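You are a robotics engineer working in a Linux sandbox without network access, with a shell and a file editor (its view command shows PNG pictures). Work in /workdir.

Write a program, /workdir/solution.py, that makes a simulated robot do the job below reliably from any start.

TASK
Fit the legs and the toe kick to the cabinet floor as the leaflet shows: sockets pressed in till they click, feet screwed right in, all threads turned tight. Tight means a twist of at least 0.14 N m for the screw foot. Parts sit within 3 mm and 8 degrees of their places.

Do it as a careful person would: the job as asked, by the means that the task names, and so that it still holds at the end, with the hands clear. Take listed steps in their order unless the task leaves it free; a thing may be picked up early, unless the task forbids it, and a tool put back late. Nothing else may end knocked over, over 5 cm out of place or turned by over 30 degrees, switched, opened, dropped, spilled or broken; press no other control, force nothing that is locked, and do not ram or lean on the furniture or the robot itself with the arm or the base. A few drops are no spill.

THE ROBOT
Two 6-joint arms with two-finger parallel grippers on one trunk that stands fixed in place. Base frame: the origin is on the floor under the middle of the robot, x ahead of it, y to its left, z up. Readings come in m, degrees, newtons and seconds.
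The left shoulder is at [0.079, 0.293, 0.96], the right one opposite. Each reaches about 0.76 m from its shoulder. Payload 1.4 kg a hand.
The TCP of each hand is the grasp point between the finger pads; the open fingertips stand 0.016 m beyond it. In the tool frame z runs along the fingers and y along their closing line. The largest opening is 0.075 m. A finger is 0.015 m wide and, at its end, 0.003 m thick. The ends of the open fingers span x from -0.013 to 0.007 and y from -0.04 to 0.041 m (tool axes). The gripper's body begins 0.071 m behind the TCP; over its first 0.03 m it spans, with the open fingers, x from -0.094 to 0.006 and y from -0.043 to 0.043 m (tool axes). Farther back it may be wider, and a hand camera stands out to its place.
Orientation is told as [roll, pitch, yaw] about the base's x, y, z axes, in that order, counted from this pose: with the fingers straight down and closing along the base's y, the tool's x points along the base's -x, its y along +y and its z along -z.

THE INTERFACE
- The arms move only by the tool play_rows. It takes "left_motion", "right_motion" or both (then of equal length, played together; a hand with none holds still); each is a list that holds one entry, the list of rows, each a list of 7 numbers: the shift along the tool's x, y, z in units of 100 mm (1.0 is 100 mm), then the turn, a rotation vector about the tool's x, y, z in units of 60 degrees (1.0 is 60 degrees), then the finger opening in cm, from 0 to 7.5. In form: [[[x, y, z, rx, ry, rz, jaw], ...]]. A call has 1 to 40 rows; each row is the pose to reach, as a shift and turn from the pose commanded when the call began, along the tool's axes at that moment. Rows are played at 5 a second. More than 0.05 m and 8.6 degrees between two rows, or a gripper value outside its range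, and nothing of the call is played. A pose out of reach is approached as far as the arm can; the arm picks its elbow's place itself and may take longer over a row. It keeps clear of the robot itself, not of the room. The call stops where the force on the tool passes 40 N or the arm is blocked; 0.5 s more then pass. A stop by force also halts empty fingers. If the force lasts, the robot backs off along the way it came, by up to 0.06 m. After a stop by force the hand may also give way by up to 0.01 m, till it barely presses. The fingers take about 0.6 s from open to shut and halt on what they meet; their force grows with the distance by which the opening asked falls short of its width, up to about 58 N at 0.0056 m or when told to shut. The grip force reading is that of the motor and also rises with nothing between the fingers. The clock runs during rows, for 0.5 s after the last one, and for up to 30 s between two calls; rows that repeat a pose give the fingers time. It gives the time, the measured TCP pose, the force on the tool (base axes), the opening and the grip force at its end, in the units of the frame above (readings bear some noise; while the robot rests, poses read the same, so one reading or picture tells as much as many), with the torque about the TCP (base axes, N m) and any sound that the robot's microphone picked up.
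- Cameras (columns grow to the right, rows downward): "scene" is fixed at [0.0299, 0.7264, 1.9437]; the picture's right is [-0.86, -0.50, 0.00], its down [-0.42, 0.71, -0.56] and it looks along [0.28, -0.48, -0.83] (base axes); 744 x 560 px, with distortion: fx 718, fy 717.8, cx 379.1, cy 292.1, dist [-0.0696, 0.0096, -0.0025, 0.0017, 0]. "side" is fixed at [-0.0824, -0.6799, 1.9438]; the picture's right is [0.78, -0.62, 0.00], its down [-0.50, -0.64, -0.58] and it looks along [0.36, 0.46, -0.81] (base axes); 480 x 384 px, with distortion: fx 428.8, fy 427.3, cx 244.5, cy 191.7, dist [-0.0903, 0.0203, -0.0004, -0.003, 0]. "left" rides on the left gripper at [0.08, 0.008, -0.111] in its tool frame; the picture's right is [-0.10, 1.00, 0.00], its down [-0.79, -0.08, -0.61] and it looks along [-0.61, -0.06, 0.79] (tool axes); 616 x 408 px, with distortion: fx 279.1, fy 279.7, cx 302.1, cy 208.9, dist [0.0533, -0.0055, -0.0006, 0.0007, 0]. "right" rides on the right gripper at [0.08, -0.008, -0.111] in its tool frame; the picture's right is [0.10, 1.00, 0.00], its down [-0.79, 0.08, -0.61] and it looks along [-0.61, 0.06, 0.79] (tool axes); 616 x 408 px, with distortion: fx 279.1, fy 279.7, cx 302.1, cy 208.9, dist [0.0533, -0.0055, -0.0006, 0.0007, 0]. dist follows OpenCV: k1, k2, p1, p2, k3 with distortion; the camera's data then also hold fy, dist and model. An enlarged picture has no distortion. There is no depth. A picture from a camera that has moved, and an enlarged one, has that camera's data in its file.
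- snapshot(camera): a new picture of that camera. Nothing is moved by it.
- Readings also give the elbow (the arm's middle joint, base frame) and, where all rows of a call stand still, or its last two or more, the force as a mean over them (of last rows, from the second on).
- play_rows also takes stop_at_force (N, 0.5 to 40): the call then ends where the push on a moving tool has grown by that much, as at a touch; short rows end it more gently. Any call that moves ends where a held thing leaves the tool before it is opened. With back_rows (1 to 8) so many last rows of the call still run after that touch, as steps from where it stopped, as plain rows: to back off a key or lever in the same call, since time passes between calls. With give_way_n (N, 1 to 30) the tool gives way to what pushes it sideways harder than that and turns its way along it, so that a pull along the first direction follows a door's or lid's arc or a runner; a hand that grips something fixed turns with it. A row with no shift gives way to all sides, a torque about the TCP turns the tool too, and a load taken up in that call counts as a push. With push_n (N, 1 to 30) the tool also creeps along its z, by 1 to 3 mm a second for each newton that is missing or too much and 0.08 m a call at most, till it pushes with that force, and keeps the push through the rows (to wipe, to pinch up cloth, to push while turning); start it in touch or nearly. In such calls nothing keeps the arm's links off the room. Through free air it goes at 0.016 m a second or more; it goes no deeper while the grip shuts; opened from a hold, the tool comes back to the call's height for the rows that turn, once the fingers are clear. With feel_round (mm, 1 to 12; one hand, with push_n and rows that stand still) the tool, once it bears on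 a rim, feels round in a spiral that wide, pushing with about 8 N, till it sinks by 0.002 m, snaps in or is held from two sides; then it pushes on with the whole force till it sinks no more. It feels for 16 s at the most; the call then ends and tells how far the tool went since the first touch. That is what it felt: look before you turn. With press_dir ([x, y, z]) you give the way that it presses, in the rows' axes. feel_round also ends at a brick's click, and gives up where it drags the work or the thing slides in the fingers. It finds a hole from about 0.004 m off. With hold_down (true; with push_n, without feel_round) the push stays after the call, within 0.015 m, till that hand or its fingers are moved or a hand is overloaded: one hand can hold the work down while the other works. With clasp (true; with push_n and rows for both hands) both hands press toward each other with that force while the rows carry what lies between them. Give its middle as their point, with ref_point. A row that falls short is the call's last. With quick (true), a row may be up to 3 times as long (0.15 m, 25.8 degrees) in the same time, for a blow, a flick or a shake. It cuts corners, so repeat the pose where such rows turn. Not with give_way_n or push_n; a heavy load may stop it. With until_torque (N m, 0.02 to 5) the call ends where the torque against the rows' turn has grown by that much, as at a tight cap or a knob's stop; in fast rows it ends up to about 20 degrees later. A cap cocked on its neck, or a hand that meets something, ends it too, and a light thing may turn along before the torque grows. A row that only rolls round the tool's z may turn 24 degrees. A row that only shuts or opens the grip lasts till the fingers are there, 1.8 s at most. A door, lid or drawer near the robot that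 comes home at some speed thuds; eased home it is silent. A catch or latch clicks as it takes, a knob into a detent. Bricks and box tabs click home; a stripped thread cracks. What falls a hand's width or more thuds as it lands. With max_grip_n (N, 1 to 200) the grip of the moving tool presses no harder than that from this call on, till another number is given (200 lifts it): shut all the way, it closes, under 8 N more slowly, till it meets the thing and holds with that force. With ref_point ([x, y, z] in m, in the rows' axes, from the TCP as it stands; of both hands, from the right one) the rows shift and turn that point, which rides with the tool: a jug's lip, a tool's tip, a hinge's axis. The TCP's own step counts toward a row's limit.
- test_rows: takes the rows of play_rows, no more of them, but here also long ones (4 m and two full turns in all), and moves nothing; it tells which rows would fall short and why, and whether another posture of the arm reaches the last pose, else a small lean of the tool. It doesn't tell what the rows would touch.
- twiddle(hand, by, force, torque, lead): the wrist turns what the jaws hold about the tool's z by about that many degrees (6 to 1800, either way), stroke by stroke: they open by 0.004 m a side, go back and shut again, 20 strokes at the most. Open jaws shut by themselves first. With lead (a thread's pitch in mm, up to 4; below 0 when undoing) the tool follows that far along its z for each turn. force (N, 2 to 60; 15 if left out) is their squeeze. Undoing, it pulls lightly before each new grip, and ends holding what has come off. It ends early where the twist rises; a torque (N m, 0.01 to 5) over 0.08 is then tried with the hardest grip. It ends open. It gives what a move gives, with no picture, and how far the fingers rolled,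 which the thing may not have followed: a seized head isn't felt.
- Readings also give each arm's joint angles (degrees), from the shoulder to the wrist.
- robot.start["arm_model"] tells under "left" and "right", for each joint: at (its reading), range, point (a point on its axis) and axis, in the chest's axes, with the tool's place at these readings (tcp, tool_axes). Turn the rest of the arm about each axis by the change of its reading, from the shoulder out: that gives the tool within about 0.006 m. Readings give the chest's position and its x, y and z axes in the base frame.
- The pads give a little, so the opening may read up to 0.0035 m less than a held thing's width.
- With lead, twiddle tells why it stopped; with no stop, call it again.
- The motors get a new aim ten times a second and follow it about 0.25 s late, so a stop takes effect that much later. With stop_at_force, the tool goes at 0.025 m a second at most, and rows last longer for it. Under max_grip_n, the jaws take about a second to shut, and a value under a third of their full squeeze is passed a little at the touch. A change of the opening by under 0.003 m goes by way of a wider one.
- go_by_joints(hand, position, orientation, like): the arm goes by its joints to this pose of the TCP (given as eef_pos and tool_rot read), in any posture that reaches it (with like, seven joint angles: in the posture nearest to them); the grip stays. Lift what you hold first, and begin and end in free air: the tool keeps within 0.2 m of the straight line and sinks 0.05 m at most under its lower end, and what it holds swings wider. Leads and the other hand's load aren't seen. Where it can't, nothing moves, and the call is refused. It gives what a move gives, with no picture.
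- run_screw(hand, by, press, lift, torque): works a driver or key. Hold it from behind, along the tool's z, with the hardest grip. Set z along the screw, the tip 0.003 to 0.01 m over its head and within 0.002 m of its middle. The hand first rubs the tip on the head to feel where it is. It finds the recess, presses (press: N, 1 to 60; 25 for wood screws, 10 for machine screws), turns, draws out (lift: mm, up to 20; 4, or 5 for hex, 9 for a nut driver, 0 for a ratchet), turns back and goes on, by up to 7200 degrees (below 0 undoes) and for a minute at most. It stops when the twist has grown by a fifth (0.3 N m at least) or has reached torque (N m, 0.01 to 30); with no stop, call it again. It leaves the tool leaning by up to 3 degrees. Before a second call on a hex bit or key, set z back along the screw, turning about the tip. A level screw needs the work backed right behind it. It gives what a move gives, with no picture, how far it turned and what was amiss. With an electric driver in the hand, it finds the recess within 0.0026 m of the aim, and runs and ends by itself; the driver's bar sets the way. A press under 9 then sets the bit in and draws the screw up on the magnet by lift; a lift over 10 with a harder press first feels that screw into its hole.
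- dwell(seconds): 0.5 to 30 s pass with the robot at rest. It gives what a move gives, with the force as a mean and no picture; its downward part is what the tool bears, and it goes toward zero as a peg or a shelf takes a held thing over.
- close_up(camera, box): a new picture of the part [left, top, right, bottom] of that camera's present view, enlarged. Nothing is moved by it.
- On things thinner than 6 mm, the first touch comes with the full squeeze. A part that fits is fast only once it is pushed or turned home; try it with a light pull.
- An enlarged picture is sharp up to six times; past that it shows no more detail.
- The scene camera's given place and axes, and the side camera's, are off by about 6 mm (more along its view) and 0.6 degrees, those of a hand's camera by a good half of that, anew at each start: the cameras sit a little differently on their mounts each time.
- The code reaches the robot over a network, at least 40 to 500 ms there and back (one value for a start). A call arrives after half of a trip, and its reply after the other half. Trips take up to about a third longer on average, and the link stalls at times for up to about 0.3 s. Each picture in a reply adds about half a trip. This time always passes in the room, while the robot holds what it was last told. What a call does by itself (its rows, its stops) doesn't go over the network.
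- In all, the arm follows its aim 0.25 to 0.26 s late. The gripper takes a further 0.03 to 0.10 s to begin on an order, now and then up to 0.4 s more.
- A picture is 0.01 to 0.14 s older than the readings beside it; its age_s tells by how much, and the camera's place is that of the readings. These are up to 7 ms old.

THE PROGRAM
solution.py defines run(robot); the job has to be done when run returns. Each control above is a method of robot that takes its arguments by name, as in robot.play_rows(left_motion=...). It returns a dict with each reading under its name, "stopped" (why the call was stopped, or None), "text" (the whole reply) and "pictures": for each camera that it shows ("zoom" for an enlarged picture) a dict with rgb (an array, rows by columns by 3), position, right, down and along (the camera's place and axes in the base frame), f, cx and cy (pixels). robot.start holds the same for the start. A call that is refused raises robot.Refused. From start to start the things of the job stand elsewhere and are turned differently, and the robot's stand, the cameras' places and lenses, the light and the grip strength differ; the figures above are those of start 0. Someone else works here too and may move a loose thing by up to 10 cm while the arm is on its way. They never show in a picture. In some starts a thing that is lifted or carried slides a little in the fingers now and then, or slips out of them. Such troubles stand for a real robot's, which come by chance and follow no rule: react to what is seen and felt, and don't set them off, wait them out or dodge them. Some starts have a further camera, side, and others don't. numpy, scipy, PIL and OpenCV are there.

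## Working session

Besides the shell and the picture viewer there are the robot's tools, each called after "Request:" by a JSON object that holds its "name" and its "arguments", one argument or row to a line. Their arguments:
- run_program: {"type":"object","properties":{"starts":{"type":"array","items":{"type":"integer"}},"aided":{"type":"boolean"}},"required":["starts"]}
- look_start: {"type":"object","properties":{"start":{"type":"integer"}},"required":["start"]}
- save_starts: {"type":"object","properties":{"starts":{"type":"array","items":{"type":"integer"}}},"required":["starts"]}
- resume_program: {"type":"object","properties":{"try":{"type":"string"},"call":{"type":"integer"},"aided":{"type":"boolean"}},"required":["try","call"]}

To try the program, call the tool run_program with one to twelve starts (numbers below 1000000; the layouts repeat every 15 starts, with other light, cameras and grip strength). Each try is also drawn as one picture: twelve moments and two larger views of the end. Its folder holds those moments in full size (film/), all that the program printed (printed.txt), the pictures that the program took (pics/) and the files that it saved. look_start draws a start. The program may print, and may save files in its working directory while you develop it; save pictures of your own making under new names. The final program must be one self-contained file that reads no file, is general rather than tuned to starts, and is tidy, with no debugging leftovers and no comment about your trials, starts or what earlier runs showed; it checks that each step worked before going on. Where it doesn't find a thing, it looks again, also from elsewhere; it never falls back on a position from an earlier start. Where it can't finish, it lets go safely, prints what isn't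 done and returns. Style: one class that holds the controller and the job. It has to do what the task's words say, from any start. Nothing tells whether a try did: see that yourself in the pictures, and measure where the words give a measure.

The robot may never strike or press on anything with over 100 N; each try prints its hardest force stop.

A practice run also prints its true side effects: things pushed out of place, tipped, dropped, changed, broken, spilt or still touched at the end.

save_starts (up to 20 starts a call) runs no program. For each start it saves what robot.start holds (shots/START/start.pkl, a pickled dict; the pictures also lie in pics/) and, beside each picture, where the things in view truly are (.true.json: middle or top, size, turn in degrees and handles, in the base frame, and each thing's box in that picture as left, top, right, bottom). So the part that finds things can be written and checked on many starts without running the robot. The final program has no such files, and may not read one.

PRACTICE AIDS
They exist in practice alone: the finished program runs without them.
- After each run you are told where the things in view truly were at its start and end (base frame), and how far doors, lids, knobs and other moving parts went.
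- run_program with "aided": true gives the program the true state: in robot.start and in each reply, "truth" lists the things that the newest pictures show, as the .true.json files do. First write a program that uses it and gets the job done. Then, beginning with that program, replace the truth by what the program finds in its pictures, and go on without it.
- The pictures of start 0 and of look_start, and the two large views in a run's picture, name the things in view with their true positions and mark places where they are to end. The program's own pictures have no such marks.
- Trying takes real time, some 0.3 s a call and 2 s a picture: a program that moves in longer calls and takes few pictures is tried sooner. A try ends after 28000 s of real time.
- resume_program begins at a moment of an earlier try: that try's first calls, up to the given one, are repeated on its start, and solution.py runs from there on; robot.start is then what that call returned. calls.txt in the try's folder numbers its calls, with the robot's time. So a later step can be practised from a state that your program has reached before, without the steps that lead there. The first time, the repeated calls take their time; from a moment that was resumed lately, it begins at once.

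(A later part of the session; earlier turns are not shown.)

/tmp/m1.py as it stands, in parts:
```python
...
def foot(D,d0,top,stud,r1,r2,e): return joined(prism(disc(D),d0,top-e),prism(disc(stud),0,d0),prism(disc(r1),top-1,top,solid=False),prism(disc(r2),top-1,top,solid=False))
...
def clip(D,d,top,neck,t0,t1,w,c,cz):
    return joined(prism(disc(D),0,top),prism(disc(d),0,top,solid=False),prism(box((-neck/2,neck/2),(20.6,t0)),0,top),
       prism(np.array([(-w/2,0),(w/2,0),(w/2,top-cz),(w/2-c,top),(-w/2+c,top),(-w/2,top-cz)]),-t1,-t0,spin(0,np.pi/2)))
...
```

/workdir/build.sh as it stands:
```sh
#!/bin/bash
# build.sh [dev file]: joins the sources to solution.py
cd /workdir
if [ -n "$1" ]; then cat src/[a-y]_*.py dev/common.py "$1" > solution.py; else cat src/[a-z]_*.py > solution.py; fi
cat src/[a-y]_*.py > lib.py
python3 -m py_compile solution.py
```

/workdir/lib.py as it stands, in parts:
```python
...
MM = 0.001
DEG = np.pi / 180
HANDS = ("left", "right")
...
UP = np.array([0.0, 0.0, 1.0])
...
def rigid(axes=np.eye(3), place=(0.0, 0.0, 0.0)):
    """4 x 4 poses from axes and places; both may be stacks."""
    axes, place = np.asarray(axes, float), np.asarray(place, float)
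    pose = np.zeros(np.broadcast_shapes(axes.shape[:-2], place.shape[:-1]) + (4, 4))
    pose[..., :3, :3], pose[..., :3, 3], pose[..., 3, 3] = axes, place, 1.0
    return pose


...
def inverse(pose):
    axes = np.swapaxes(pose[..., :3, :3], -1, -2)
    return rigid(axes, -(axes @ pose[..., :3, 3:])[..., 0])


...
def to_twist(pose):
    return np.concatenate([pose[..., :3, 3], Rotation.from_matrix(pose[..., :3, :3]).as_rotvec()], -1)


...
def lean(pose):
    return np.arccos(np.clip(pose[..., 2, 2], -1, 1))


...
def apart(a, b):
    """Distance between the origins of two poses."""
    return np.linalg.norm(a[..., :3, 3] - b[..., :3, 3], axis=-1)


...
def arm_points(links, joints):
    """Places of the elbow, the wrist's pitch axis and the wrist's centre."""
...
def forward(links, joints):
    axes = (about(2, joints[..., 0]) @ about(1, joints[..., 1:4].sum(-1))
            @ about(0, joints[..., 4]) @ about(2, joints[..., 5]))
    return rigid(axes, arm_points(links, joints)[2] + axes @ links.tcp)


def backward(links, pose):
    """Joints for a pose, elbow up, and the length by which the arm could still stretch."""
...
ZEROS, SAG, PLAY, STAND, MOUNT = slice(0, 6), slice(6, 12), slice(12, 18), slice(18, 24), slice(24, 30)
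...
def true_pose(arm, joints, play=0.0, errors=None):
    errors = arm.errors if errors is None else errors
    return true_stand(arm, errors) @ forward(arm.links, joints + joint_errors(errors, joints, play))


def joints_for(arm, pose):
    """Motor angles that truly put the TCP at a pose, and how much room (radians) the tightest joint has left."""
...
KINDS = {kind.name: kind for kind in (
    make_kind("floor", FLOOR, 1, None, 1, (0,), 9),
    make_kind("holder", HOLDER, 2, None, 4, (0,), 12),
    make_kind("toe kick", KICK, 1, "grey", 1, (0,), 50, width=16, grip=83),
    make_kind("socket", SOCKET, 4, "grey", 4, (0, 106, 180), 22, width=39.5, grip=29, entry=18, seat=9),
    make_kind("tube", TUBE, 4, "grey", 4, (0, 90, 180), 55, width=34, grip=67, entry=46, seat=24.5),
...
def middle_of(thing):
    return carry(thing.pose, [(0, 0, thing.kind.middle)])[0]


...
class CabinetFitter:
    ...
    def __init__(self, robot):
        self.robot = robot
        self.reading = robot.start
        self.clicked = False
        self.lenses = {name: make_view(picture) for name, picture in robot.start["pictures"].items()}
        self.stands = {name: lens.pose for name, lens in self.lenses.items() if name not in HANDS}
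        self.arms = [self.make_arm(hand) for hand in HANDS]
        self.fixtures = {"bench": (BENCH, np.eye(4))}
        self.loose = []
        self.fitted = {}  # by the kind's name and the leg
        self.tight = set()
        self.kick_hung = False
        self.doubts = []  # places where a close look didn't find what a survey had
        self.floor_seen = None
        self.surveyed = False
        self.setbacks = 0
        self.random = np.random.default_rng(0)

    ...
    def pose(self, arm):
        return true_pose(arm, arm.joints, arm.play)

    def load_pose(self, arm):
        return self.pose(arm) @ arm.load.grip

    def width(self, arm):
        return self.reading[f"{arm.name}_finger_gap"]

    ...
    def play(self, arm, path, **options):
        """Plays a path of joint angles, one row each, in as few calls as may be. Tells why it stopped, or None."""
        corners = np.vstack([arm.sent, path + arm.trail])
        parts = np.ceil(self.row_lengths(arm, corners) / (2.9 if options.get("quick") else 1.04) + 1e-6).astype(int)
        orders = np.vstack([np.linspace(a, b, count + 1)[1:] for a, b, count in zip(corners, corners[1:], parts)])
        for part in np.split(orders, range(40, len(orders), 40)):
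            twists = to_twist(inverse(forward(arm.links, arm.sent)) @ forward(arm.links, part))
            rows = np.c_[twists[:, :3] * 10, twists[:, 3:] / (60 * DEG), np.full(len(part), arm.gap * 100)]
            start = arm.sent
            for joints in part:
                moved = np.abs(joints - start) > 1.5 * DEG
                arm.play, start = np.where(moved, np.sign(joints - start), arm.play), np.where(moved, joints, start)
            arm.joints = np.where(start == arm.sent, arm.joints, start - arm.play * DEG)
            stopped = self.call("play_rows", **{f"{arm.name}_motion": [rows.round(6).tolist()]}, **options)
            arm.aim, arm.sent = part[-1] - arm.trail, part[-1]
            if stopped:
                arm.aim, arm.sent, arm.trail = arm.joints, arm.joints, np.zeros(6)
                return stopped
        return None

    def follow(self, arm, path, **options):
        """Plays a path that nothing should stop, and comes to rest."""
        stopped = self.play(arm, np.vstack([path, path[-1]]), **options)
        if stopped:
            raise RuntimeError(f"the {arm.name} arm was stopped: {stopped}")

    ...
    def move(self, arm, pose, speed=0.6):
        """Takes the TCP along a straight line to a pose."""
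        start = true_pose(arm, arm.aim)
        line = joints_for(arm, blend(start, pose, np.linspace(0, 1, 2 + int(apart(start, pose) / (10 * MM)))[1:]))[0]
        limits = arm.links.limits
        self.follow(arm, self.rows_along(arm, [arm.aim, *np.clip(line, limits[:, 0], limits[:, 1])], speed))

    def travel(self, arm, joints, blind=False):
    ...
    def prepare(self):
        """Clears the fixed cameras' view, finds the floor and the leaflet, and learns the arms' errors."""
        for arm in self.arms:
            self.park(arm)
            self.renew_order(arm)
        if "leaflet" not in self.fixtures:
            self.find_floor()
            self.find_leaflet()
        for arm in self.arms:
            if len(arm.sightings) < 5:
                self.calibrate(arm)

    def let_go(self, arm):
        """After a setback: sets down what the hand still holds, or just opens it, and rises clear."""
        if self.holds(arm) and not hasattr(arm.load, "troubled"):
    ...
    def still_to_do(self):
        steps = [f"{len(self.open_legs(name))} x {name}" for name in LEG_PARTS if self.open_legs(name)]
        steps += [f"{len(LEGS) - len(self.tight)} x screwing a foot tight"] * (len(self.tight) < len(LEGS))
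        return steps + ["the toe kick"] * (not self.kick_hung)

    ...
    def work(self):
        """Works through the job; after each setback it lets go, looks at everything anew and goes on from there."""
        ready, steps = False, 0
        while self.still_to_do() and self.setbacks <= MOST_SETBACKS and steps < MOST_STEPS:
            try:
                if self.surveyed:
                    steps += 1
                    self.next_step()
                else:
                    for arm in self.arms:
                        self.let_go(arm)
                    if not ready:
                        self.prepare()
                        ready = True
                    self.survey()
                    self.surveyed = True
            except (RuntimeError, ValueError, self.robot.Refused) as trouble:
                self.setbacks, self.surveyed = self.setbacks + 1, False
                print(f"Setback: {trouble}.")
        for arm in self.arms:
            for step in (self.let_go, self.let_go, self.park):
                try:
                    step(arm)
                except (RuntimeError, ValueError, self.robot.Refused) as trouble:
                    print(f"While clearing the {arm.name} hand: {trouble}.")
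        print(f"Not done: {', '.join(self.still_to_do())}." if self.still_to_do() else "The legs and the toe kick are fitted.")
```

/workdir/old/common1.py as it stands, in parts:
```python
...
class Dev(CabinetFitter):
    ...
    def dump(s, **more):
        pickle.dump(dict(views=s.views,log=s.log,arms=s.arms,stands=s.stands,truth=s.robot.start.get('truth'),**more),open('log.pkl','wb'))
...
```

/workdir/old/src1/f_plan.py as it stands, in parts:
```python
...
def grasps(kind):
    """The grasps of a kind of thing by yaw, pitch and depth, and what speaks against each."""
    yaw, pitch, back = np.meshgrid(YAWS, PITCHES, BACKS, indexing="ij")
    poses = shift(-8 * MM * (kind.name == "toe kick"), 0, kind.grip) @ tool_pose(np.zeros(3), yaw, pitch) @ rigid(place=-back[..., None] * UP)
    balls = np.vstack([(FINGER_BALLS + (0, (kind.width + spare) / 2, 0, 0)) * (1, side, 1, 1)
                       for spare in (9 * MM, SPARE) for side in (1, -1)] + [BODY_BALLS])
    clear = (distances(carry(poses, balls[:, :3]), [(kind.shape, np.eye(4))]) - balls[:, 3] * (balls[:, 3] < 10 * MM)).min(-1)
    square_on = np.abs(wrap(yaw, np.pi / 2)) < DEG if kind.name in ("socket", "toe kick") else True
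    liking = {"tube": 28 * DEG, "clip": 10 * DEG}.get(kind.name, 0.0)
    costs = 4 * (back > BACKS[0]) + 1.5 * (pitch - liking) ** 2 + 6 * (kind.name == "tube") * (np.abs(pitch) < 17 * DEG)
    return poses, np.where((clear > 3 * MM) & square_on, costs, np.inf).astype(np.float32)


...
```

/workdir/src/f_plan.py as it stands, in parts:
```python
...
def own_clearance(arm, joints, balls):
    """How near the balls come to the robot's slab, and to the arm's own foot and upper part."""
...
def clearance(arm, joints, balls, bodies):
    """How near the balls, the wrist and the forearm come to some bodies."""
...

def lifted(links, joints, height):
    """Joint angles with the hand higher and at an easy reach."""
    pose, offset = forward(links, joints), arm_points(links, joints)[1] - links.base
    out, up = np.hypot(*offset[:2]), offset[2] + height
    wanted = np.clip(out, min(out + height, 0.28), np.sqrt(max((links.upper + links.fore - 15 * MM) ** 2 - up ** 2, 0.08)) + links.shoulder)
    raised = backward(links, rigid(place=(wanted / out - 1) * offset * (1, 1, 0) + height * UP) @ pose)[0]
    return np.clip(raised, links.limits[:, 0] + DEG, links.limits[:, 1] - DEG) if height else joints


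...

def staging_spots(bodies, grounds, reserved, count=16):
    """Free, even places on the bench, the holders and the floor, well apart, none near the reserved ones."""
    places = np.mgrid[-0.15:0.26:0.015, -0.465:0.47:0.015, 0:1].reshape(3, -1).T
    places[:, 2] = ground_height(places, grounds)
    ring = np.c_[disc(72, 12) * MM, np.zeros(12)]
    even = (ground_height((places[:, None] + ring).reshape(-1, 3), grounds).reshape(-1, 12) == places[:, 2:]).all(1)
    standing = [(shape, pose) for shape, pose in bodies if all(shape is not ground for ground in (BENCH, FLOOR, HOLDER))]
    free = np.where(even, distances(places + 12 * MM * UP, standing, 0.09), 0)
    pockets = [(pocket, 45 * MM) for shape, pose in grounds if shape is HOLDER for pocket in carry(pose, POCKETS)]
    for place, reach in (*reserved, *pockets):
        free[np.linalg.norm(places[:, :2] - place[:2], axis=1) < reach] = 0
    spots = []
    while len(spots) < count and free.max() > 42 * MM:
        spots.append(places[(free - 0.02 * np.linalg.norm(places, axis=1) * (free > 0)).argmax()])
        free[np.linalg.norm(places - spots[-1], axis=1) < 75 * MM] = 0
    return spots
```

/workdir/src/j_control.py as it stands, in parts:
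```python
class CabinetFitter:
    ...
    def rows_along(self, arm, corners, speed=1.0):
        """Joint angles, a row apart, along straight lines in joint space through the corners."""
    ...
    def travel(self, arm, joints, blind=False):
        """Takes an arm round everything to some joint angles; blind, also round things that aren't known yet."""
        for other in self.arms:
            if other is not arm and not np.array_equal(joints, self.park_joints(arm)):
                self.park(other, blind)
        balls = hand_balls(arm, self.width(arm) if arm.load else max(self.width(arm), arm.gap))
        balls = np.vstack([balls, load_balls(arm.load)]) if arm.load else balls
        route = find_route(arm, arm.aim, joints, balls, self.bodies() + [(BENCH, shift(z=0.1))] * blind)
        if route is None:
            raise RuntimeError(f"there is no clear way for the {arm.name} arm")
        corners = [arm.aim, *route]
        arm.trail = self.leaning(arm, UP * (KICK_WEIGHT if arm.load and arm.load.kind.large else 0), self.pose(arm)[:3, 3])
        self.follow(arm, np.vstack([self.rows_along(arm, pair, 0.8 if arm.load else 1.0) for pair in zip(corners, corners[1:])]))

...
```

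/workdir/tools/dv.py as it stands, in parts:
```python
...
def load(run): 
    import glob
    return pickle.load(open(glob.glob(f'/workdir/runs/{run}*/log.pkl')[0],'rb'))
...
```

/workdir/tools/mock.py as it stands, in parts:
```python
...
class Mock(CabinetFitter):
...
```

```bash
cd /workdir && python3 - <<'E'
p='src/f_plan.py'; s=open(p).read()
a=s.index('def lifted('); b=s.index('def staging_spots(')
s=s[:a]+'''def way_up(links, joints, height, outward):
    """Joint angles along a line that takes the hand higher. It draws in where the arm would be too short, and moves
    out by a share of the height where the hand is near the arm's foot."""
    offset = arm_points(links, joints)[1] - links.base
    heights = np.linspace(0, height, 1 + int(np.ceil(height / 0.04)))[1:, None]
    out, up = np.hypot(*offset[:2]), offset[2] + heights
    longest = np.sqrt(np.maximum((links.upper + links.fore - 15 * MM) ** 2 - up ** 2, 0.08)) + links.shoulder
    wanted = np.clip(out, np.minimum(out + outward * heights, 0.28), longest)
    raised = backward(links, rigid(place=(wanted / out - 1) * offset * (1, 1, 0) + heights * UP) @ forward(links, joints))[0]
    return np.vstack([joints, np.clip(raised, links.limits[:, 0] + DEG, links.limits[:, 1] - DEG)])


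def through(corners, step=2 * DEG):
    """Joint angles along straight lines through the corners."""
    return np.vstack([corners[0], *(np.linspace(a, b, 2 + int(np.abs(b - a).max() / step))[1:] for a, b in zip(corners, corners[1:]))])


def find_route(arm, start, end, balls, bodies):
    """The stretches (corners in joint space) of a way that keeps well clear of everything, or as clear as may be; else None."""
    lifts = [(0, 0), *itertools.product((0.03, 0.06, 0.1, 0.15, 0.2), (0, 1))]
    ups, downs = ([(lift[0], way_up(arm.links, joints, *lift)) for lift in lifts] for joints in (start, end))
    routes = []
    for (a, up), (b, down) in itertools.product(ups, downs):
        routes.append((a + b + 0.3 * abs(a - b), [up, [up[-1], down[-1]], down[::-1]]))
        for share in (0.5, 0.0, 1.0) if a == b > 0.09 else ():
            hub = start + (end - start) * share
            hub[1:5] = np.array([5, 90, 70, 0]) * DEG
            routes.append((1 + a, [up, [up[-1], hub, down[-1]], down[::-1]]))
    best, least = None, 14 * MM
    for _, stretches in sorted(routes, key=lambda route: route[0]):
        path = np.vstack([through(stretch) for stretch in stretches])
        clear = np.minimum(clearance(arm, path, balls, bodies), own_clearance(arm, path, balls) + 12 * MM)
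        poses = forward(arm.links, path)
        wanted = np.minimum(np.minimum(*(clear[n] - 2 * MM + 0.25 * apart(poses, poses[n]) for n in (0, -1))), 26 * MM)
        lack = (wanted - clear).max()
        if lack < least and clear.min() > min(clear[0], clear[-1], 12 * MM) - 2 * MM:
            best, least = [stretch for stretch in stretches if len(stretch) > 1], lack - 1 * MM
            if lack <= 0:
                break
    return best


'''+s[b:]
open(p,'w').write(s)
p='src/j_control.py'; s=open(p).read()
s=s.replace("""        corners = [arm.aim, *route]
""","")
s=s.replace("""np.vstack([self.rows_along(arm, pair, 0.8 if arm.load else 1.0) for pair in zip(corners, corners[1:])]))""","""np.vstack([self.rows_along(arm, stretch, 0.8 if arm.load else 1.0) for stretch in route]))""")
open(p,'w').write(s)
E
./build.sh; export OMP_NUM_THREADS=1 OPENBLAS_NUM_THREADS=1; (timeout 560 python3 tools/mock.py 0,2,4,6,8,10,12,14 > /tmp/m0.txt 2>&1 & timeout 560 python3 tools/mock.py 1,3,5,9,11,13,7 > /tmp/m1.txt 2>&1; wait); cat /tmp/m0.txt /tmp/m1.txt | sed 's/socket/S/g; s/tube/T/g; s/foot/F/g; s/clip/C/g; s/toe kick/K/g'
```

```text
The legs and the K are fitted.
== 0 sim 1087 cpu 24 calls 407 pics 109 LT(54,167)p5 down(15,314)t90 LS(-128,454)p10 leg0 p10 RS(-120,-237)p10 leg1 p10 RS(-120,-341)p0 leg3 p0 LS(-112,242)p0 leg2 p0 LT(-114,332)p20 leg0 p20 LT(202,259)p40 leg1 p40 LT(-31,452)p20 leg3 p20 LT(15,314)p25 leg2 p65 RC(119,-439)p10 leg3 p10 RC(326,-349)p52 down(31,285)t0 LC(31,285)p0 leg2 p0 RF(-127,-444)p15 leg1 p15 screwR 150 p20 RF(180,-247)p45 leg0 p45 screwL 180 p10 RF(-17,-427)p0 leg3 p0 screwR 180 p0 RF(-25,-246)p20 leg2 p20 screwL 180 p0 LK(198,-2)p44 LK(-133,1)p0
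The legs and the K are fitted.
== 2 sim 1018 cpu 18 calls 372 pics 101 RS(-117,-355)p5 leg0 p5 RS(-159,-271)p10 leg1 p10 RS(-112,254)p15 leg3 p15 LS(13,474)p0 leg2 p0 LT(-145,327)p20 leg0 p20 LT(253,207)p50 leg1 p50 LT(131,470)p20 leg2 p20 LT(285,285)p40 leg3 p40 RC(-96,-439)p0 leg2 p0 RC(211,-283)p15 leg3 p15 RF(41,-436)p0 leg1 p0 screwR 180 p0 RF(186,-391)p20 leg0 p20 screwR 180 p10 RF(-73,-265)p5 leg3 p5 screwR 180 p0 RF(73,-355)p0 leg2 p0 screwL 180 p0 RK(217,-32)p21 LK(-134,-0)p5
The legs and the K are fitted.
== 4 sim 1085 cpu 19 calls 411 pics 105 RS(-136,-246)p15 leg1 p15 LS(-140,238)p25 leg0 p25 LS(-142,337)p0 leg2 p0 RS(-93,-445)p0 leg3 p0 RT(31,211)p40 leg1 p40 LT(-50,488)p30 leg0 p30 LT(-57,430)p20 leg2 p20 LT(219,232)p50 leg3 p50 RC(23,-446)p0 leg3 p0 RC(257,-222)p48 down(-149,390)t0 LC(-149,390)p5 leg2 p5 RF(-145,-333)p20 leg1 p20 screwR 140 p25 RF(189,-308)p40 leg0 p40 screwL 115 p45 RF(-94,-323)p51 leg3 p10 screwR 180 p0 RF(126,-458)p35 leg2 p35 screwL 180 p0 LIMIT screw -4 6 LIMIT  -3 7 RK(188,-4)p43 RK(-133,-1)p0
The legs and the K are fitted.
== 6 sim 1074 cpu 24 calls 386 pics 105 RS(-134,-349)p0 leg1 p0 LS(-130,402)p5 leg0 p5 LS(-130,252)p0 leg2 p0 RS(-138,-434)p0 leg3 p0 LT(-58,497)p20 leg0 p20 LT(70,253)p25 leg1 p25 LT(266,194)p35 leg3 p35 LT(152,459)p30 down(30,286)t90 LT(30,286)p30 leg2 p60 RC(153,-231)p0 leg3 p0 RC(279,-382)p35 leg2 p35 RF(88,-455)p10 leg1 p10 screwR 180 p5 RF(176,-335)p40 leg0 p40 screwL 180 p0 RF(261,-220)p30 leg2 p30 screwL 180 p0 LF(260,-22)p45 leg3 p45 screwR 180 p0 LK(188,-4)p28 RK(-133,0)p0
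The legs and the K are fitted.
== 8 sim 1111 cpu 25 calls 416 pics 113 LS(-136,347)p5 leg0 p5 RS(-134,-378)p15 leg1 p15 RS(-134,-271)p0 leg3 p0 LS(-128,252)p0 leg2 p0 LT(-27,453)p20 leg0 p20 LT(37,437)p30 leg1 p30 LT(-144,432)p20 leg2 p20 LT(218,261)p35 leg3 p35 RC(254,-288)p50 HIT close -5 down(-74,-0)t0 RC(-74,-0)p0 leg3 p0 LK(190,-7)p32 RC(261,-103)p55 down(1,-1)t0 LC(1,-1)p0 leg2 p0 RF(-13,-437)p20 leg1 p20 screwR 140 p35 RF(125,-433)p55 leg0 p55 screwL 180 p5 LIMIT screw -7 -0 LIMIT  -6 0 RF(-13,-331)p0 leg3 p0 screwR 180 p0 RF(151,-310)p18 down(-90,-270)t60 RF(-90,-270)p25 leg2 p35 screwL 180 p0 RK(-133,1)p5
The legs and the K are fitted.
== 10 sim 1030 cpu 19 calls 369 pics 101 LS(-114,257)p0 leg0 p0 RS(-119,-362)p0 leg1 p0 RS(-112,-233)p0 leg2 p0 LS(-120,408)p0 leg3 p0 LT(120,435)p20 leg0 p20 LT(4,441)p30 leg1 p30 LT(205,222)p20 leg3 p20 LT(145,217)p20 leg2 p20 RC(173,-274)p0 leg3 p0 RC(270,-177)p20 leg2 p20 RF(39,-443)p0 leg1 p0 screwR 180 p0 RF(195,-423)p25 leg0 p25 screwL 180 p0 RF(-149,-447)p0 leg3 p0 screwR 180 p0 RF(320,-299)p35 leg2 p35 screwL 180 p0 RK(191,-16)p16 LK(-134,-0)p0
The legs and the K are fitted.
== 12 sim 1051 cpu 14 calls 400 pics 101 RS(-113,-229)p10 leg1 p10 RS(-106,287)p30 leg0 p30 RS(-135,-341)p0 leg3 p0 LS(-116,378)p0 leg2 p0 LT(79,455)p30 leg0 p30 LT(-105,469)p20 leg2 p20 LT(239,330)p70 leg1 p70 LT(187,249)p45 leg3 p45 RC(146,-423)p35 leg3 p35 RC(156,-323)p45 leg2 p45 RF(-80,-437)p20 leg1 p20 screwR 150 p25 RF(-26,-240)p35 leg0 p35 screwL 110 p45 RF(65,-235)p10 leg2 p10 screwL 180 p5 RF(245,-393)p60 leg3 p60 screwR 180 p0 RK(204,-71)p38 RK(-134,-1)p0
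The legs and the K are fitted.
== 14 sim 1019 cpu 14 calls 369 pics 101 RS(-125,-327)p10 leg1 p10 LS(-146,240)p10 leg0 p10 LS(-115,323)p0 leg2 p0 RS(-161,-419)p0 leg3 p0 LT(61,466)p20 leg0 p20 LT(-21,456)p45 leg1 p45 LT(-128,471)p20 leg3 p20 LT(269,282)p55 leg2 p55 RC(194,-433)p30 leg2 p30 RC(240,-317)p35 leg3 p35 RF(-76,-443)p15 leg1 p15 screwR 180 p10 RF(14,-448)p40 leg0 p40 screwL 160 p20 RF(238,-194)p40 leg3 p40 screwR 180 p0 RF(285,-424)p50 leg2 p50 screwL 180 p0 LK(202,73)p33 LK(-134,-0)p0
The legs and the K are fitted.
== 1 sim 1047 cpu 23 calls 383 pics 105 RS(-120,-238)p0 leg1 p0 LS(-120,338)p0 leg0 p0 LS(-111,251)p0 leg2 p0 RS(-129,-333)p0 leg3 p0 LT(134,234)p20 leg0 p20 LT(175,293)p45 leg1 p45 LT(-17,446)p20 leg2 p20 LT(-71,437)p25 leg3 p25 RC(219,-367)p30 leg3 p30 RC(303,-435)p53 down(-75,-1)t0 RC(-75,-1)p0 leg2 p0 RF(33,-433)p0 leg1 p0 screwR 180 p0 RF(206,-267)p25 leg0 p25 screwL 180 p5 LIMIT screw -4 -0 LIMIT  -4 0 RF(-52,-433)p0 leg3 p0 screwR 180 p0 RF(-10,-232)p5 leg2 p5 screwL 180 p0 RK(232,6)p31 LK(-134,-1)p0
/workdir/lib.py:849: RuntimeWarning: invalid value encountered in arccos
  cost += 0.5 * joints[:, 5] ** 2 + 2 * joints[:, 4] ** 2 + 2 * np.arccos(-poses[fits, 2, 2]) ** 2
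```

```bash
cd /workdir; pkill -f mock.py; sed -i 's/2 \* np.arccos(-poses\[fits, 2, 2\]) \*\* 2/2 * (np.pi - lean(poses[fits])) ** 2/' src/f_plan.py && ./build.sh; export OMP_NUM_THREADS=1 OPENBLAS_NUM_THREADS=1; (timeout 120 python3 tools/mock.py 3 > /tmp/m0.txt 2>&1 & timeout 150 python3 tools/mock.py 5,9,11,13 > /tmp/m1.txt 2>&1; wait); cat /tmp/m0.txt /tmp/m1.txt | sed 's/socket/S/g; s/tube/T/g; s/foot/F/g; s/clip/C/g; s/toe kick/K/g' | head -90
```

```text
  68 cpu 1 RS(-94,-228)p5
  93 cpu 1 leg1 p5
  105 cpu 1 LS(-9,432)p10
  131 cpu 1 leg0 p10
  139 cpu 2 LS(-141,268)p0
  164 cpu 2 leg2 p0
  176 cpu 2 RS(-98,-309)p0
  201 cpu 2 leg3 p0
  214 cpu 4 LT(118,441)p20
  239 cpu 4 leg0 p20
  247 cpu 5 LT(265,162)p35
  274 cpu 6 leg1 p35
  285 cpu 7 LT(175,271)p10
  304 cpu 7 down(-90,241)t90
  307 cpu 9 LT(-90,241)p25
  336 cpu 10 leg3 p65
  346 cpu 18 LT(298,208)p52
  366 cpu 18 down(30,271)t90
  371 cpu 19 LT(30,271)p20
  399 cpu 20 leg2 p70
  414 cpu 20 RC(187,-278)p15
  441 cpu 21 leg2 p15
  454 cpu 21 RC(213,-381)p25
  482 cpu 21 leg3 p25
  494 cpu 23 RF(70,-436)p10
  520 cpu 23 leg1 p10
  524 cpu 23 screwR 180 p5
  616 cpu 24 RF(-152,-433)p35
  645 cpu 24 leg0 p35
  649 cpu 24 screwL 180 p0
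  752 cpu 26 RF(1,-245)p0
  777 cpu 26 leg3 p0
  781 cpu 26 screwR 180 p0
  872 cpu 28 RF(91,-237)p15
  899 cpu 28 leg2 p15
  903 cpu 28 screwL 180 p0
  1001 cpu 28 LK(189,-5)p37
  1036 cpu 30 LK(-134,0)p0
The legs and the K are fitted.
== 3 sim 1063 cpu 29 calls 395 pics 109 
The legs and the K are fitted.
== 5 sim 1021 cpu 17 calls 370 pics 101 RS(-142,-357)p0 leg1 p0 LS(-115,378)p5 leg0 p5 LS(-113,246)p0 leg2 p0 RS(-156,-251)p0 leg3 p0 LT(-25,469)p20 leg0 p20 LT(177,240)p45 leg1 p45 LT(-103,467)p20 leg2 p20 LT(243,267)p30 leg3 p30 RC(135,-316)p10 leg3 p10 RC(272,-340)p35 leg2 p35 RF(-154,-440)p5 leg1 p5 screwR 180 p0 RF(-20,-443)p25 leg0 p25 screwL 180 p10 RF(63,-252)p0 leg3 p0 screwR 180 p0 RF(-27,-252)p5 leg2 p5 screwL 180 p0 RK(217,-50)p28 LK(-134,-0)p0
The legs and the K are fitted.
== 9 sim 1100 cpu 20 calls 414 pics 109 RS(-163,-223)p5 leg1 p5 LS(-102,241)p15 leg0 p15 LS(-38,461)p0 leg2 p0 RS(-133,-350)p0 leg3 p0 LT(-3,262)p20 leg0 p20 RT(-123,335)p40 leg1 p40 LT(-171,399)p20 leg2 p20 LT(120,428)p30 leg3 p30 RC(-59,-435)p0 leg3 p0 RK(205,-36)p34 RC(276,-173)p55 down(46,284)t0 LC(46,284)p0 leg2 p0 RF(-79,-246)p15 leg1 p15 screwR 180 p10 RF(185,-305)p35 leg0 p35 screwL 140 p25 RF(44,-445)p5 leg3 p5 screwR 180 p0 RF(318,-416)p61 down(-89,345)t0 LF(-89,345)p0 leg2 p0 screwL 180 p0 LK(-134,-0)p0
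The legs and the K are fitted.
== 11 sim 1035 cpu 22 calls 382 pics 105 RS(-125,-234)p0 leg1 p0 LS(-105,398)p10 leg0 p10 LS(-122,242)p0 leg2 p0 RS(-130,-324)p0 leg3 p0 LT(-106,318)p20 leg0 p20 LT(185,267)p35 leg1 p35 LT(49,459)p20 leg2 p20 LT(256,233)p35 leg3 p35 RC(209,-442)p25 leg2 p25 RK(185,2)p32 RC(271,-85)p40 down(15,-300)t0 RC(15,-300)p0 leg3 p0 RF(-73,-458)p5 leg1 p5 screwR 180 p0 RF(181,-300)p30 leg0 p30 screwL 180 p5 RF(-183,-442)p0 leg3 p0 screwR 180 p0 RF(313,-350)p45 leg2 p45 screwL 180 p0 LK(-134,-0)p0
Setback: there is no clear way for the left arm.
Setback: there is no clear way for the left arm.
Setback: there is no clear way for the left arm.
The legs and the K are fitted.
== 13 sim 1144 cpu 42 calls 425 pics 131 LS(-31,462)p5 leg0 p5 RS(-110,-362)p5 leg1 p5 RS(-109,-257)p0 leg2 p0 LS(-151,256)p10 leg3 p10 LT(116,410)p20 leg0 p20 LT(156,243)p35 leg1 p35 LT(264,321)p30 leg2 p30 LT(33,181)p3 down(0,0)t90 RT(0,0)p50 leg3 p40 RC(244,-217)p30 leg2 p30 RC(247,-50)p35 down(-74,-1)t0 RC(-74,-1)p0 leg3 p0 RF(-85,-452)p5 leg1 p5 screwR 180 p0 RF(-10,-454)p30 leg0 p30 screwL 180 p0 LIMIT screw -6 1 LIMIT  -5 1 RF(256,-323)p30 leg3 p30 screwR 180 p0 LF(255,47)p40 down(-0,300)t0 LF(-0,300)p10 leg2 p10 screwL 180 p0 RK(189,6)p29 RK(-133,-1)p3
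```

```bash
cd /workdir && python3 - <<'E'
p='src/j_control.py'; s=open(p).read()
s=s.replace("""        corners = np.vstack([arm.sent, path + arm.trail])
""","""        corners = np.vstack([arm.sent, np.clip(path + arm.trail, *(arm.links.limits + (0.3 * DEG, -0.3 * DEG)).T)])
""")
s=s.replace("""        limits = arm.links.limits
        self.follow(arm, self.rows_along(arm, [arm.aim, *np.clip(line, limits[:, 0], limits[:, 1])], speed))
""","""        self.follow(arm, self.rows_along(arm, [arm.aim, *line], speed))
""")
open(p,'w').write(s)
E
cat > dev/common.py <<'E'


import pickle, time, os, glob, sys, traceback
np.set_printoptions(precision=2, suppress=True, linewidth=250)
def mmdeg(t): return (np.asarray(t) * np.r_[[1000] * 3, [1 / DEG] * 3]).round(1)
SHARED = {**{n: v for n, v in globals().items() if isinstance(v, SimpleNamespace)}, **{'kind ' + n: k for n, k in KINDS.items()}}
def shape_name(shape): return next((n for n, v in SHARED.items() if v is shape), '?')
class Saver(pickle.Pickler):
    def persistent_id(s, o): return next((n for n, v in SHARED.items() if v is o), None) if isinstance(o, SimpleNamespace) else None
class Loader(pickle.Unpickler):
    def persistent_load(s, n): return SHARED[n]
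class Counted:
    def __init__(s, robot): s.__dict__.update(r=robot, n=0)
    def __getattr__(s, k):
        a = getattr(s.r, k)
        if k in ('start', 'Refused'): return a
        def f(**kw): s.__dict__['n'] += 1; return a(**kw)
        return f
DEV = None
_fit_shape = fit_shape
def fit_shape(views, shape, guess, spread, screens=(), starts=4):
    fit = _fit_shape(views, shape, guess, spread, screens, starts)
    who = sys._getframe(1); names = []
    while who and len(names) < 3:
        if not who.f_code.co_name.startswith('<') and who.f_code.co_name != 'wrapped': names.append(who.f_code.co_name)
        who = who.f_back
    if DEV and names[0] not in ('search_view', 'check_open_legs', 'find_leaflet') and 'survey' not in names[:2]:
        DEV.fits += 1
        d = None if not fit else mmdeg(np.r_[fit.pose[:3, 3] - guess[:3, 3], to_twist(fit.pose @ inverse(guess))[3:]])
        DEV.say(f'  fit{DEV.fits} {names[0]}<{names[1]} {shape_name(shape)} v{[v.number for v in views]}', *(() if not fit else ('moved', d, 'at', mmdeg(to_twist(fit.pose)), 'score %.2f n %d' % (fit.score, fit.count))))
        Saver(DEV.fitfile).dump(dict(n=DEV.fits, who=names, shape=shape, guess=guess, spread=spread, screens=list(screens), starts=starts, views=[v.number for v in views], fit=fit)); DEV.fitfile.flush()
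    return fit
class Dev(CabinetFitter):
    KEEP = ('stands', 'arms', 'fixtures', 'loose', 'fitted', 'tight', 'kick_hung', 'doubts', 'floor_seen', 'surveyed', 'setbacks', 'random', 'ready')
    def __init__(s, robot):
        global DEV
        DEV = s; s.logfile = open('log.txt', 'w'); s.fitfile = open('fits.pkl', 'wb'); s.viewfile = open('views.pkl', 'wb'); s.statefile = open('states.pkl', 'wb')
        s.fits = s.nviews = 0; s.t0 = time.time(); s.active = None
        super().__init__(Counted(robot))
    def say(s, *a): print('#%d %.1f' % (s.robot.n, s.reading['time_s']), *a, file=s.logfile, flush=True)
    def photo(s, name, *a, **k):
        v = super().photo(name, *a, **k); s.nviews += 1; v.number = s.nviews
        d = {k: x for k, x in vars(v).items() if k not in ('rgb', 'blurs')}; d['jpg'] = cv2.imencode('.jpg', v.rgb, [cv2.IMWRITE_JPEG_QUALITY, 96, cv2.IMWRITE_JPEG_SAMPLING_FACTOR, cv2.IMWRITE_JPEG_SAMPLING_FACTOR_444])[1]; d['time'] = s.reading['time_s']
        Saver(s.viewfile).dump(d); s.viewfile.flush(); s.say(f'  view{v.number} {name}'); return v
    def call(s, control, **a):
        r = super().call(control, **a); s.last = (control, a, r)
        if control != 'play_rows': s.tell(s.arms[HANDS.index(a['hand'])])
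        return r
    def play(s, arm, path, **o):
        r = super().play(arm, path, **o); s.tell(arm); return r
    def tell(s, arm):
        control, a, r = s.last; h = arm.name; R = s.reading
        extra = {k: R[k] for k in R if not k.startswith(('left', 'right', 'chest', 'stop')) and k not in ('text', 'pictures', 'time_s', 'truth')}
        who = sys._getframe(2); names = []
        while who and len(names) < 2:
            if who.f_code.co_name not in ('follow', 'play', 'wrapped', 'call'): names.append(who.f_code.co_name)
            who = who.f_back
        P = s.load_pose(arm) if arm.load else s.pose(arm); A = true_pose(arm, arm.aim)
        s.say('   ', h[0], '<'.join(names), len(a.get(h + '_motion', [[]])[0]), 'load' if arm.load else 'tcp', (P[:3, 3] * 1000).round(1), 'off', mmdeg(np.r_[s.pose(arm)[:3, 3] - A[:3, 3], to_twist(s.pose(arm) @ inverse(A))[3:]]),
              'F', np.array(R[h + '_force']), 'T', np.array(R[h + '_torque']), 'gap %.1f' % (s.width(arm) * 1000), R[h + '_finger_force'], *([f'!! {r} {extra}'] if r or extra else []))
    def save(s):
        Saver(s.statefile).dump((s.robot.n, {k: getattr(s, k) for k in s.KEEP if hasattr(s, k)})); s.statefile.flush()
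    def next_step(s):
        s.save(); s.say('STEP', s.still_to_do()[0], 'real %.0f cpu %.0f' % (time.time() - s.t0, time.process_time()))
        super().next_step()
    def survey(s):
        s.save(); super().survey()
        s.say('SURVEY', [(t.kind.name, *(middle_of(t) * 1000).round().astype(int).tolist(), round(lean(t.pose) / DEG)) for t in s.loose], 'fitted', list(s.fitted), 'leaflet', mmdeg(to_twist(s.fixtures['leaflet'][1])))
    def calibrate(s, arm):
        super().calibrate(arm); e = arm.errors
        s.say('CALIB', arm.name, len(arm.sightings), 'zeros', e[ZEROS] / DEG, 'stand', mmdeg(e[STAND]), 'mount', mmdeg(e[MOUNT]))
    def close_on(s, arm, thing, hand, width):
        s.say('GRASP', arm.name, thing.kind.name, (middle_of(thing) * 1000).round(), 'pitch %.0f' % (180 - lean(hand) / DEG), 'joints', (joints_for(arm, hand)[0] / DEG).round())
        super().close_on(arm, thing, hand, width)
def noted(name):
    plain = getattr(Dev, name)
    def wrapped(s, *a, **k):
        try: r = plain(s, *a, **k)
        except Exception as e:
            if not hasattr(e, 'told'): e.told = True; s.say('TROUBLE in', name, repr(e), [f.name + ':%d' % f.lineno for f in traceback.extract_tb(e.__traceback__) if f.name != 'wrapped'])
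            raise
        if name in ('feel_in', 'push_home', 'tighten', 'slide_kick', 'tap'): s.say('RESULT' if name != 'tap' else '  tap', name, r if name != 'tap' else (r * 1000).round(1))
        return r
    setattr(Dev, name, wrapped)
for _n in 'feel_in push_home tighten slide_kick tap next_step survey prepare let_go'.split(): noted(_n)
def unpickled(fn):
    f = open(fn, 'rb')
    while True:
        try: yield Loader(f).load()
        except EOFError: return
def resumed(robot, run, call):
    """the fitter as it was at this call of an earlier try"""
    n = int(run.split('start')[1]); now = robot.start; robot.start = pickle.load(open(f'/workdir/shots/{n % 15}/start.pkl', 'rb')) if not os.path.exists(f'/workdir/runs/{run}/start.pkl') else pickle.load(open(f'/workdir/runs/{run}/start.pkl', 'rb'))
    s = Dev(robot); s.reading = now; s.robot.__dict__['n'] = call
    vars(s).update([state for k, state in unpickled(f'/workdir/runs/{run}/states.pkl') if k == call][-1]); return s
E
cat > dev/full.py <<'E'
MOST_SETBACKS = 5
def run(robot):
    pickle.dump(robot.start, open('start.pkl', 'wb'))
    s = Dev(robot); s.work(); s.save(); print('t', s.reading['time_s'], 'real %.0f cpu %.0f' % (time.time() - s.t0, time.process_time()))
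E
python3 - <<'E'
p='/workdir/src/n_kick.py'; s=open(p).read()
s=s.replace("        ready, steps = False, 0\n","        steps = 0\n").replace("                    if not ready:\n                        self.prepare()\n                        ready = True\n","                    if not self.ready:\n                        self.prepare()\n")
s=s.replace("                self.calibrate(arm)\n\n    def let_go","                self.calibrate(arm)\n        self.ready = True\n\n    def let_go")
open(p,'w').write(s)
p='/workdir/src/j_control.py'; s=open(p).read()
s=s.replace("        self.surveyed = False\n","        self.ready = self.surveyed = False\n")
open(p,'w').write(s)
E
./build.sh dev/full.py; cat > /tmp/t3.py <<'E'
import sys; sys.path.insert(0,'/workdir/tools')
from mock import *
import lib
old=lib.find_route
def fr(arm,start,end,balls,bodies):
    r=old(arm,start,end,balls,bodies)
    if r is None:
        print('start',(start/DEG).round(),'end',(end/DEG).round(),traceback.format_stack()[-4:-1])
        for a,b in((0.1,0.1),):
            u,d=way_up(arm.links,start,a,1),way_up(arm.links,end,b,1)
            path=through([*u,*d[::-1]],4*DEG)
            print(a,b,(true_pose(arm,path)[:,:3,3]*1000).round()[::3].T)
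            print((clearance(arm,path,balls,bodies)*1000).round(),(own_clearance(arm,path,balls)*1000).round())
        sys.exit()
    return r
lib.find_route=fr
Mock(13,verbose=True).work()
E
export OMP_NUM_THREADS=1 OPENBLAS_NUM_THREADS=1; timeout 200 python3 /tmp/t3.py | tail -22
```

```text
  363 cpu 20 Rtube(0,0)p50
  391 cpu 21 leg3 p40
  402 cpu 22 Rclip(244,-217)p30
  433 cpu 24 leg2 p30
  446 cpu 24 Rclip(247,-50)p35
  468 cpu 26 down(-74,-1)t0
  473 cpu 27 Rclip(-74,-1)p0
  502 cpu 27 leg3 p0
  516 cpu 29 Rfoot(-85,-452)p5
  542 cpu 29 leg1 p5
  546 cpu 29 screwR 180 p0
  638 cpu 30 Rfoot(-10,-454)p30
  666 cpu 30 leg0 p30
  670 cpu 31 screwL 180 p0
  774 cpu 32 Rfoot(256,-323)p30
  803 cpu 32 leg3 p30
  807 cpu 32 screwR 180 p0
start [ 62. -12. 112.  70.   0.   0.] end [-27.  69.  37.  31.  -6.  -4.] ['  File "/workdir/lib.py", line 1463, in fetch\n    self.go_over(grasp)\n', '  File "/workdir/lib.py", line 1457, in go_over\n    self.travel(grasp.arm, joints_for(grasp.arm, shift(z=self.rise_for(grasp.thing)) @ grasp.thing.pose @ grasp.pose)[0])\n', '  File "/workdir/lib.py", line 1097, in travel\n    route = find_route(arm, arm.aim, joints, balls, self.bodies() + [(BENCH, shift(z=0.1))] * blind)\n']
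0.1 0.1 [[-231. -219. -210. -202. -190. -112.  -29.   53.  127.  185.  222.  233.  229.  247.]
 [ 498.  520.  539.  554.  576.  582.  564.  522.  455.  367.  261.  143.   59.   50.]
 [ 246.  272.  294.  313.  346.  332.  316.  297.  276.  253.  229.  202.  167.  100.]]
[30. 30. 30. 30. 30. 30. 30. 30. 30. 30. 30. 30. 30. 30. 30. 30. 30. 30. 30. 30. 30. 30. 30. 30. 30. 30. 30. 30. 30. 30. 30. 30. 30. 30. 30. 30. 30. 30.  5. -4.  6.] [30. 30. 30. 30. 30. 30. 30. 30. 30. 30. 30. 30. 30. 30. 30. 30. 30. 30. 30. 30. 30. 30. 30. 30. 30. 30. 30. 30. 30. 30. 30. 30. 30. 30. 30. 30. 30. 30. 30. 30. 30.]
```

```bash
cd /workdir && python3 - <<'E'
p='src/f_plan.py'; s=open(p).read()
s=s.replace("""    longest = np.sqrt(np.maximum((links.upper + links.fore - 15 * MM) ** 2 - up ** 2, 0.08)) + links.shoulder
""","""    span = links.upper + links.fore - (15 * MM if outward else 2 * MM)
    longest = np.sqrt(np.maximum(span ** 2 - up ** 2, 0.08)) + links.shoulder
""")
open(p,'w').write(s)
E
./build.sh dev/full.py; export OMP_NUM_THREADS=1 OPENBLAS_NUM_THREADS=1; timeout 200 python3 tools/mock.py 13,4 | sed 's/socket/S/g; s/tube/T/g; s/foot/F/g; s/clip/C/g; s/toe kick/K/g' | cut -c1-900
```

```text
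Setback: there is no clear way for the left arm.
Setback: there is no clear way for the left arm.
Setback: there is no clear way for the left arm.
The legs and the K are fitted.
== 13 sim 1147 cpu 44 calls 425 pics 131 LS(-31,462)p5 leg0 p5 RS(-110,-362)p5 leg1 p5 RS(-109,-257)p0 leg2 p0 LS(-151,256)p10 leg3 p10 LT(116,410)p20 leg0 p20 LT(156,243)p35 leg1 p35 LT(264,321)p30 leg2 p30 LT(33,181)p3 down(0,0)t90 RT(0,0)p50 leg3 p40 RC(244,-217)p30 leg2 p30 RC(247,-50)p35 down(-74,-1)t0 RC(-74,-1)p0 leg3 p0 RF(-85,-452)p5 leg1 p5 screwR 180 p0 RF(-10,-454)p30 leg0 p30 screwL 180 p0 RF(256,-323)p30 leg3 p30 screwR 180 p0 LF(255,47)p40 down(-0,300)t0 LF(-0,300)p10 leg2 p10 screwL 180 p0 RK(189,6)p29 RK(-133,-1)p3
The legs and the K are fitted.
== 4 sim 1087 cpu 19 calls 411 pics 105 RS(-136,-246)p15 leg1 p15 LS(-140,238)p25 leg0 p25 LS(-142,337)p0 leg2 p0 RS(-93,-445)p0 leg3 p0 RT(31,211)p40 leg1 p40 LT(-50,488)p30 leg0 p30 LT(-57,430)p20 leg2 p20 LT(219,232)p50 leg3 p50 RC(23,-446)p0 leg3 p0 RC(257,-222)p48 down(-149,390)t0 LC(-149,390)p5 leg2 p5 RF(-145,-333)p20 leg1 p20 screwR 140 p25 RF(189,-308)p40 leg0 p40 screwL 115 p45 RF(-94,-323)p51 leg3 p10 screwR 180 p0 RF(126,-458)p35 leg2 p35 screwL 180 p0 RK(188,-4)p43 RK(-133,-1)p0
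```

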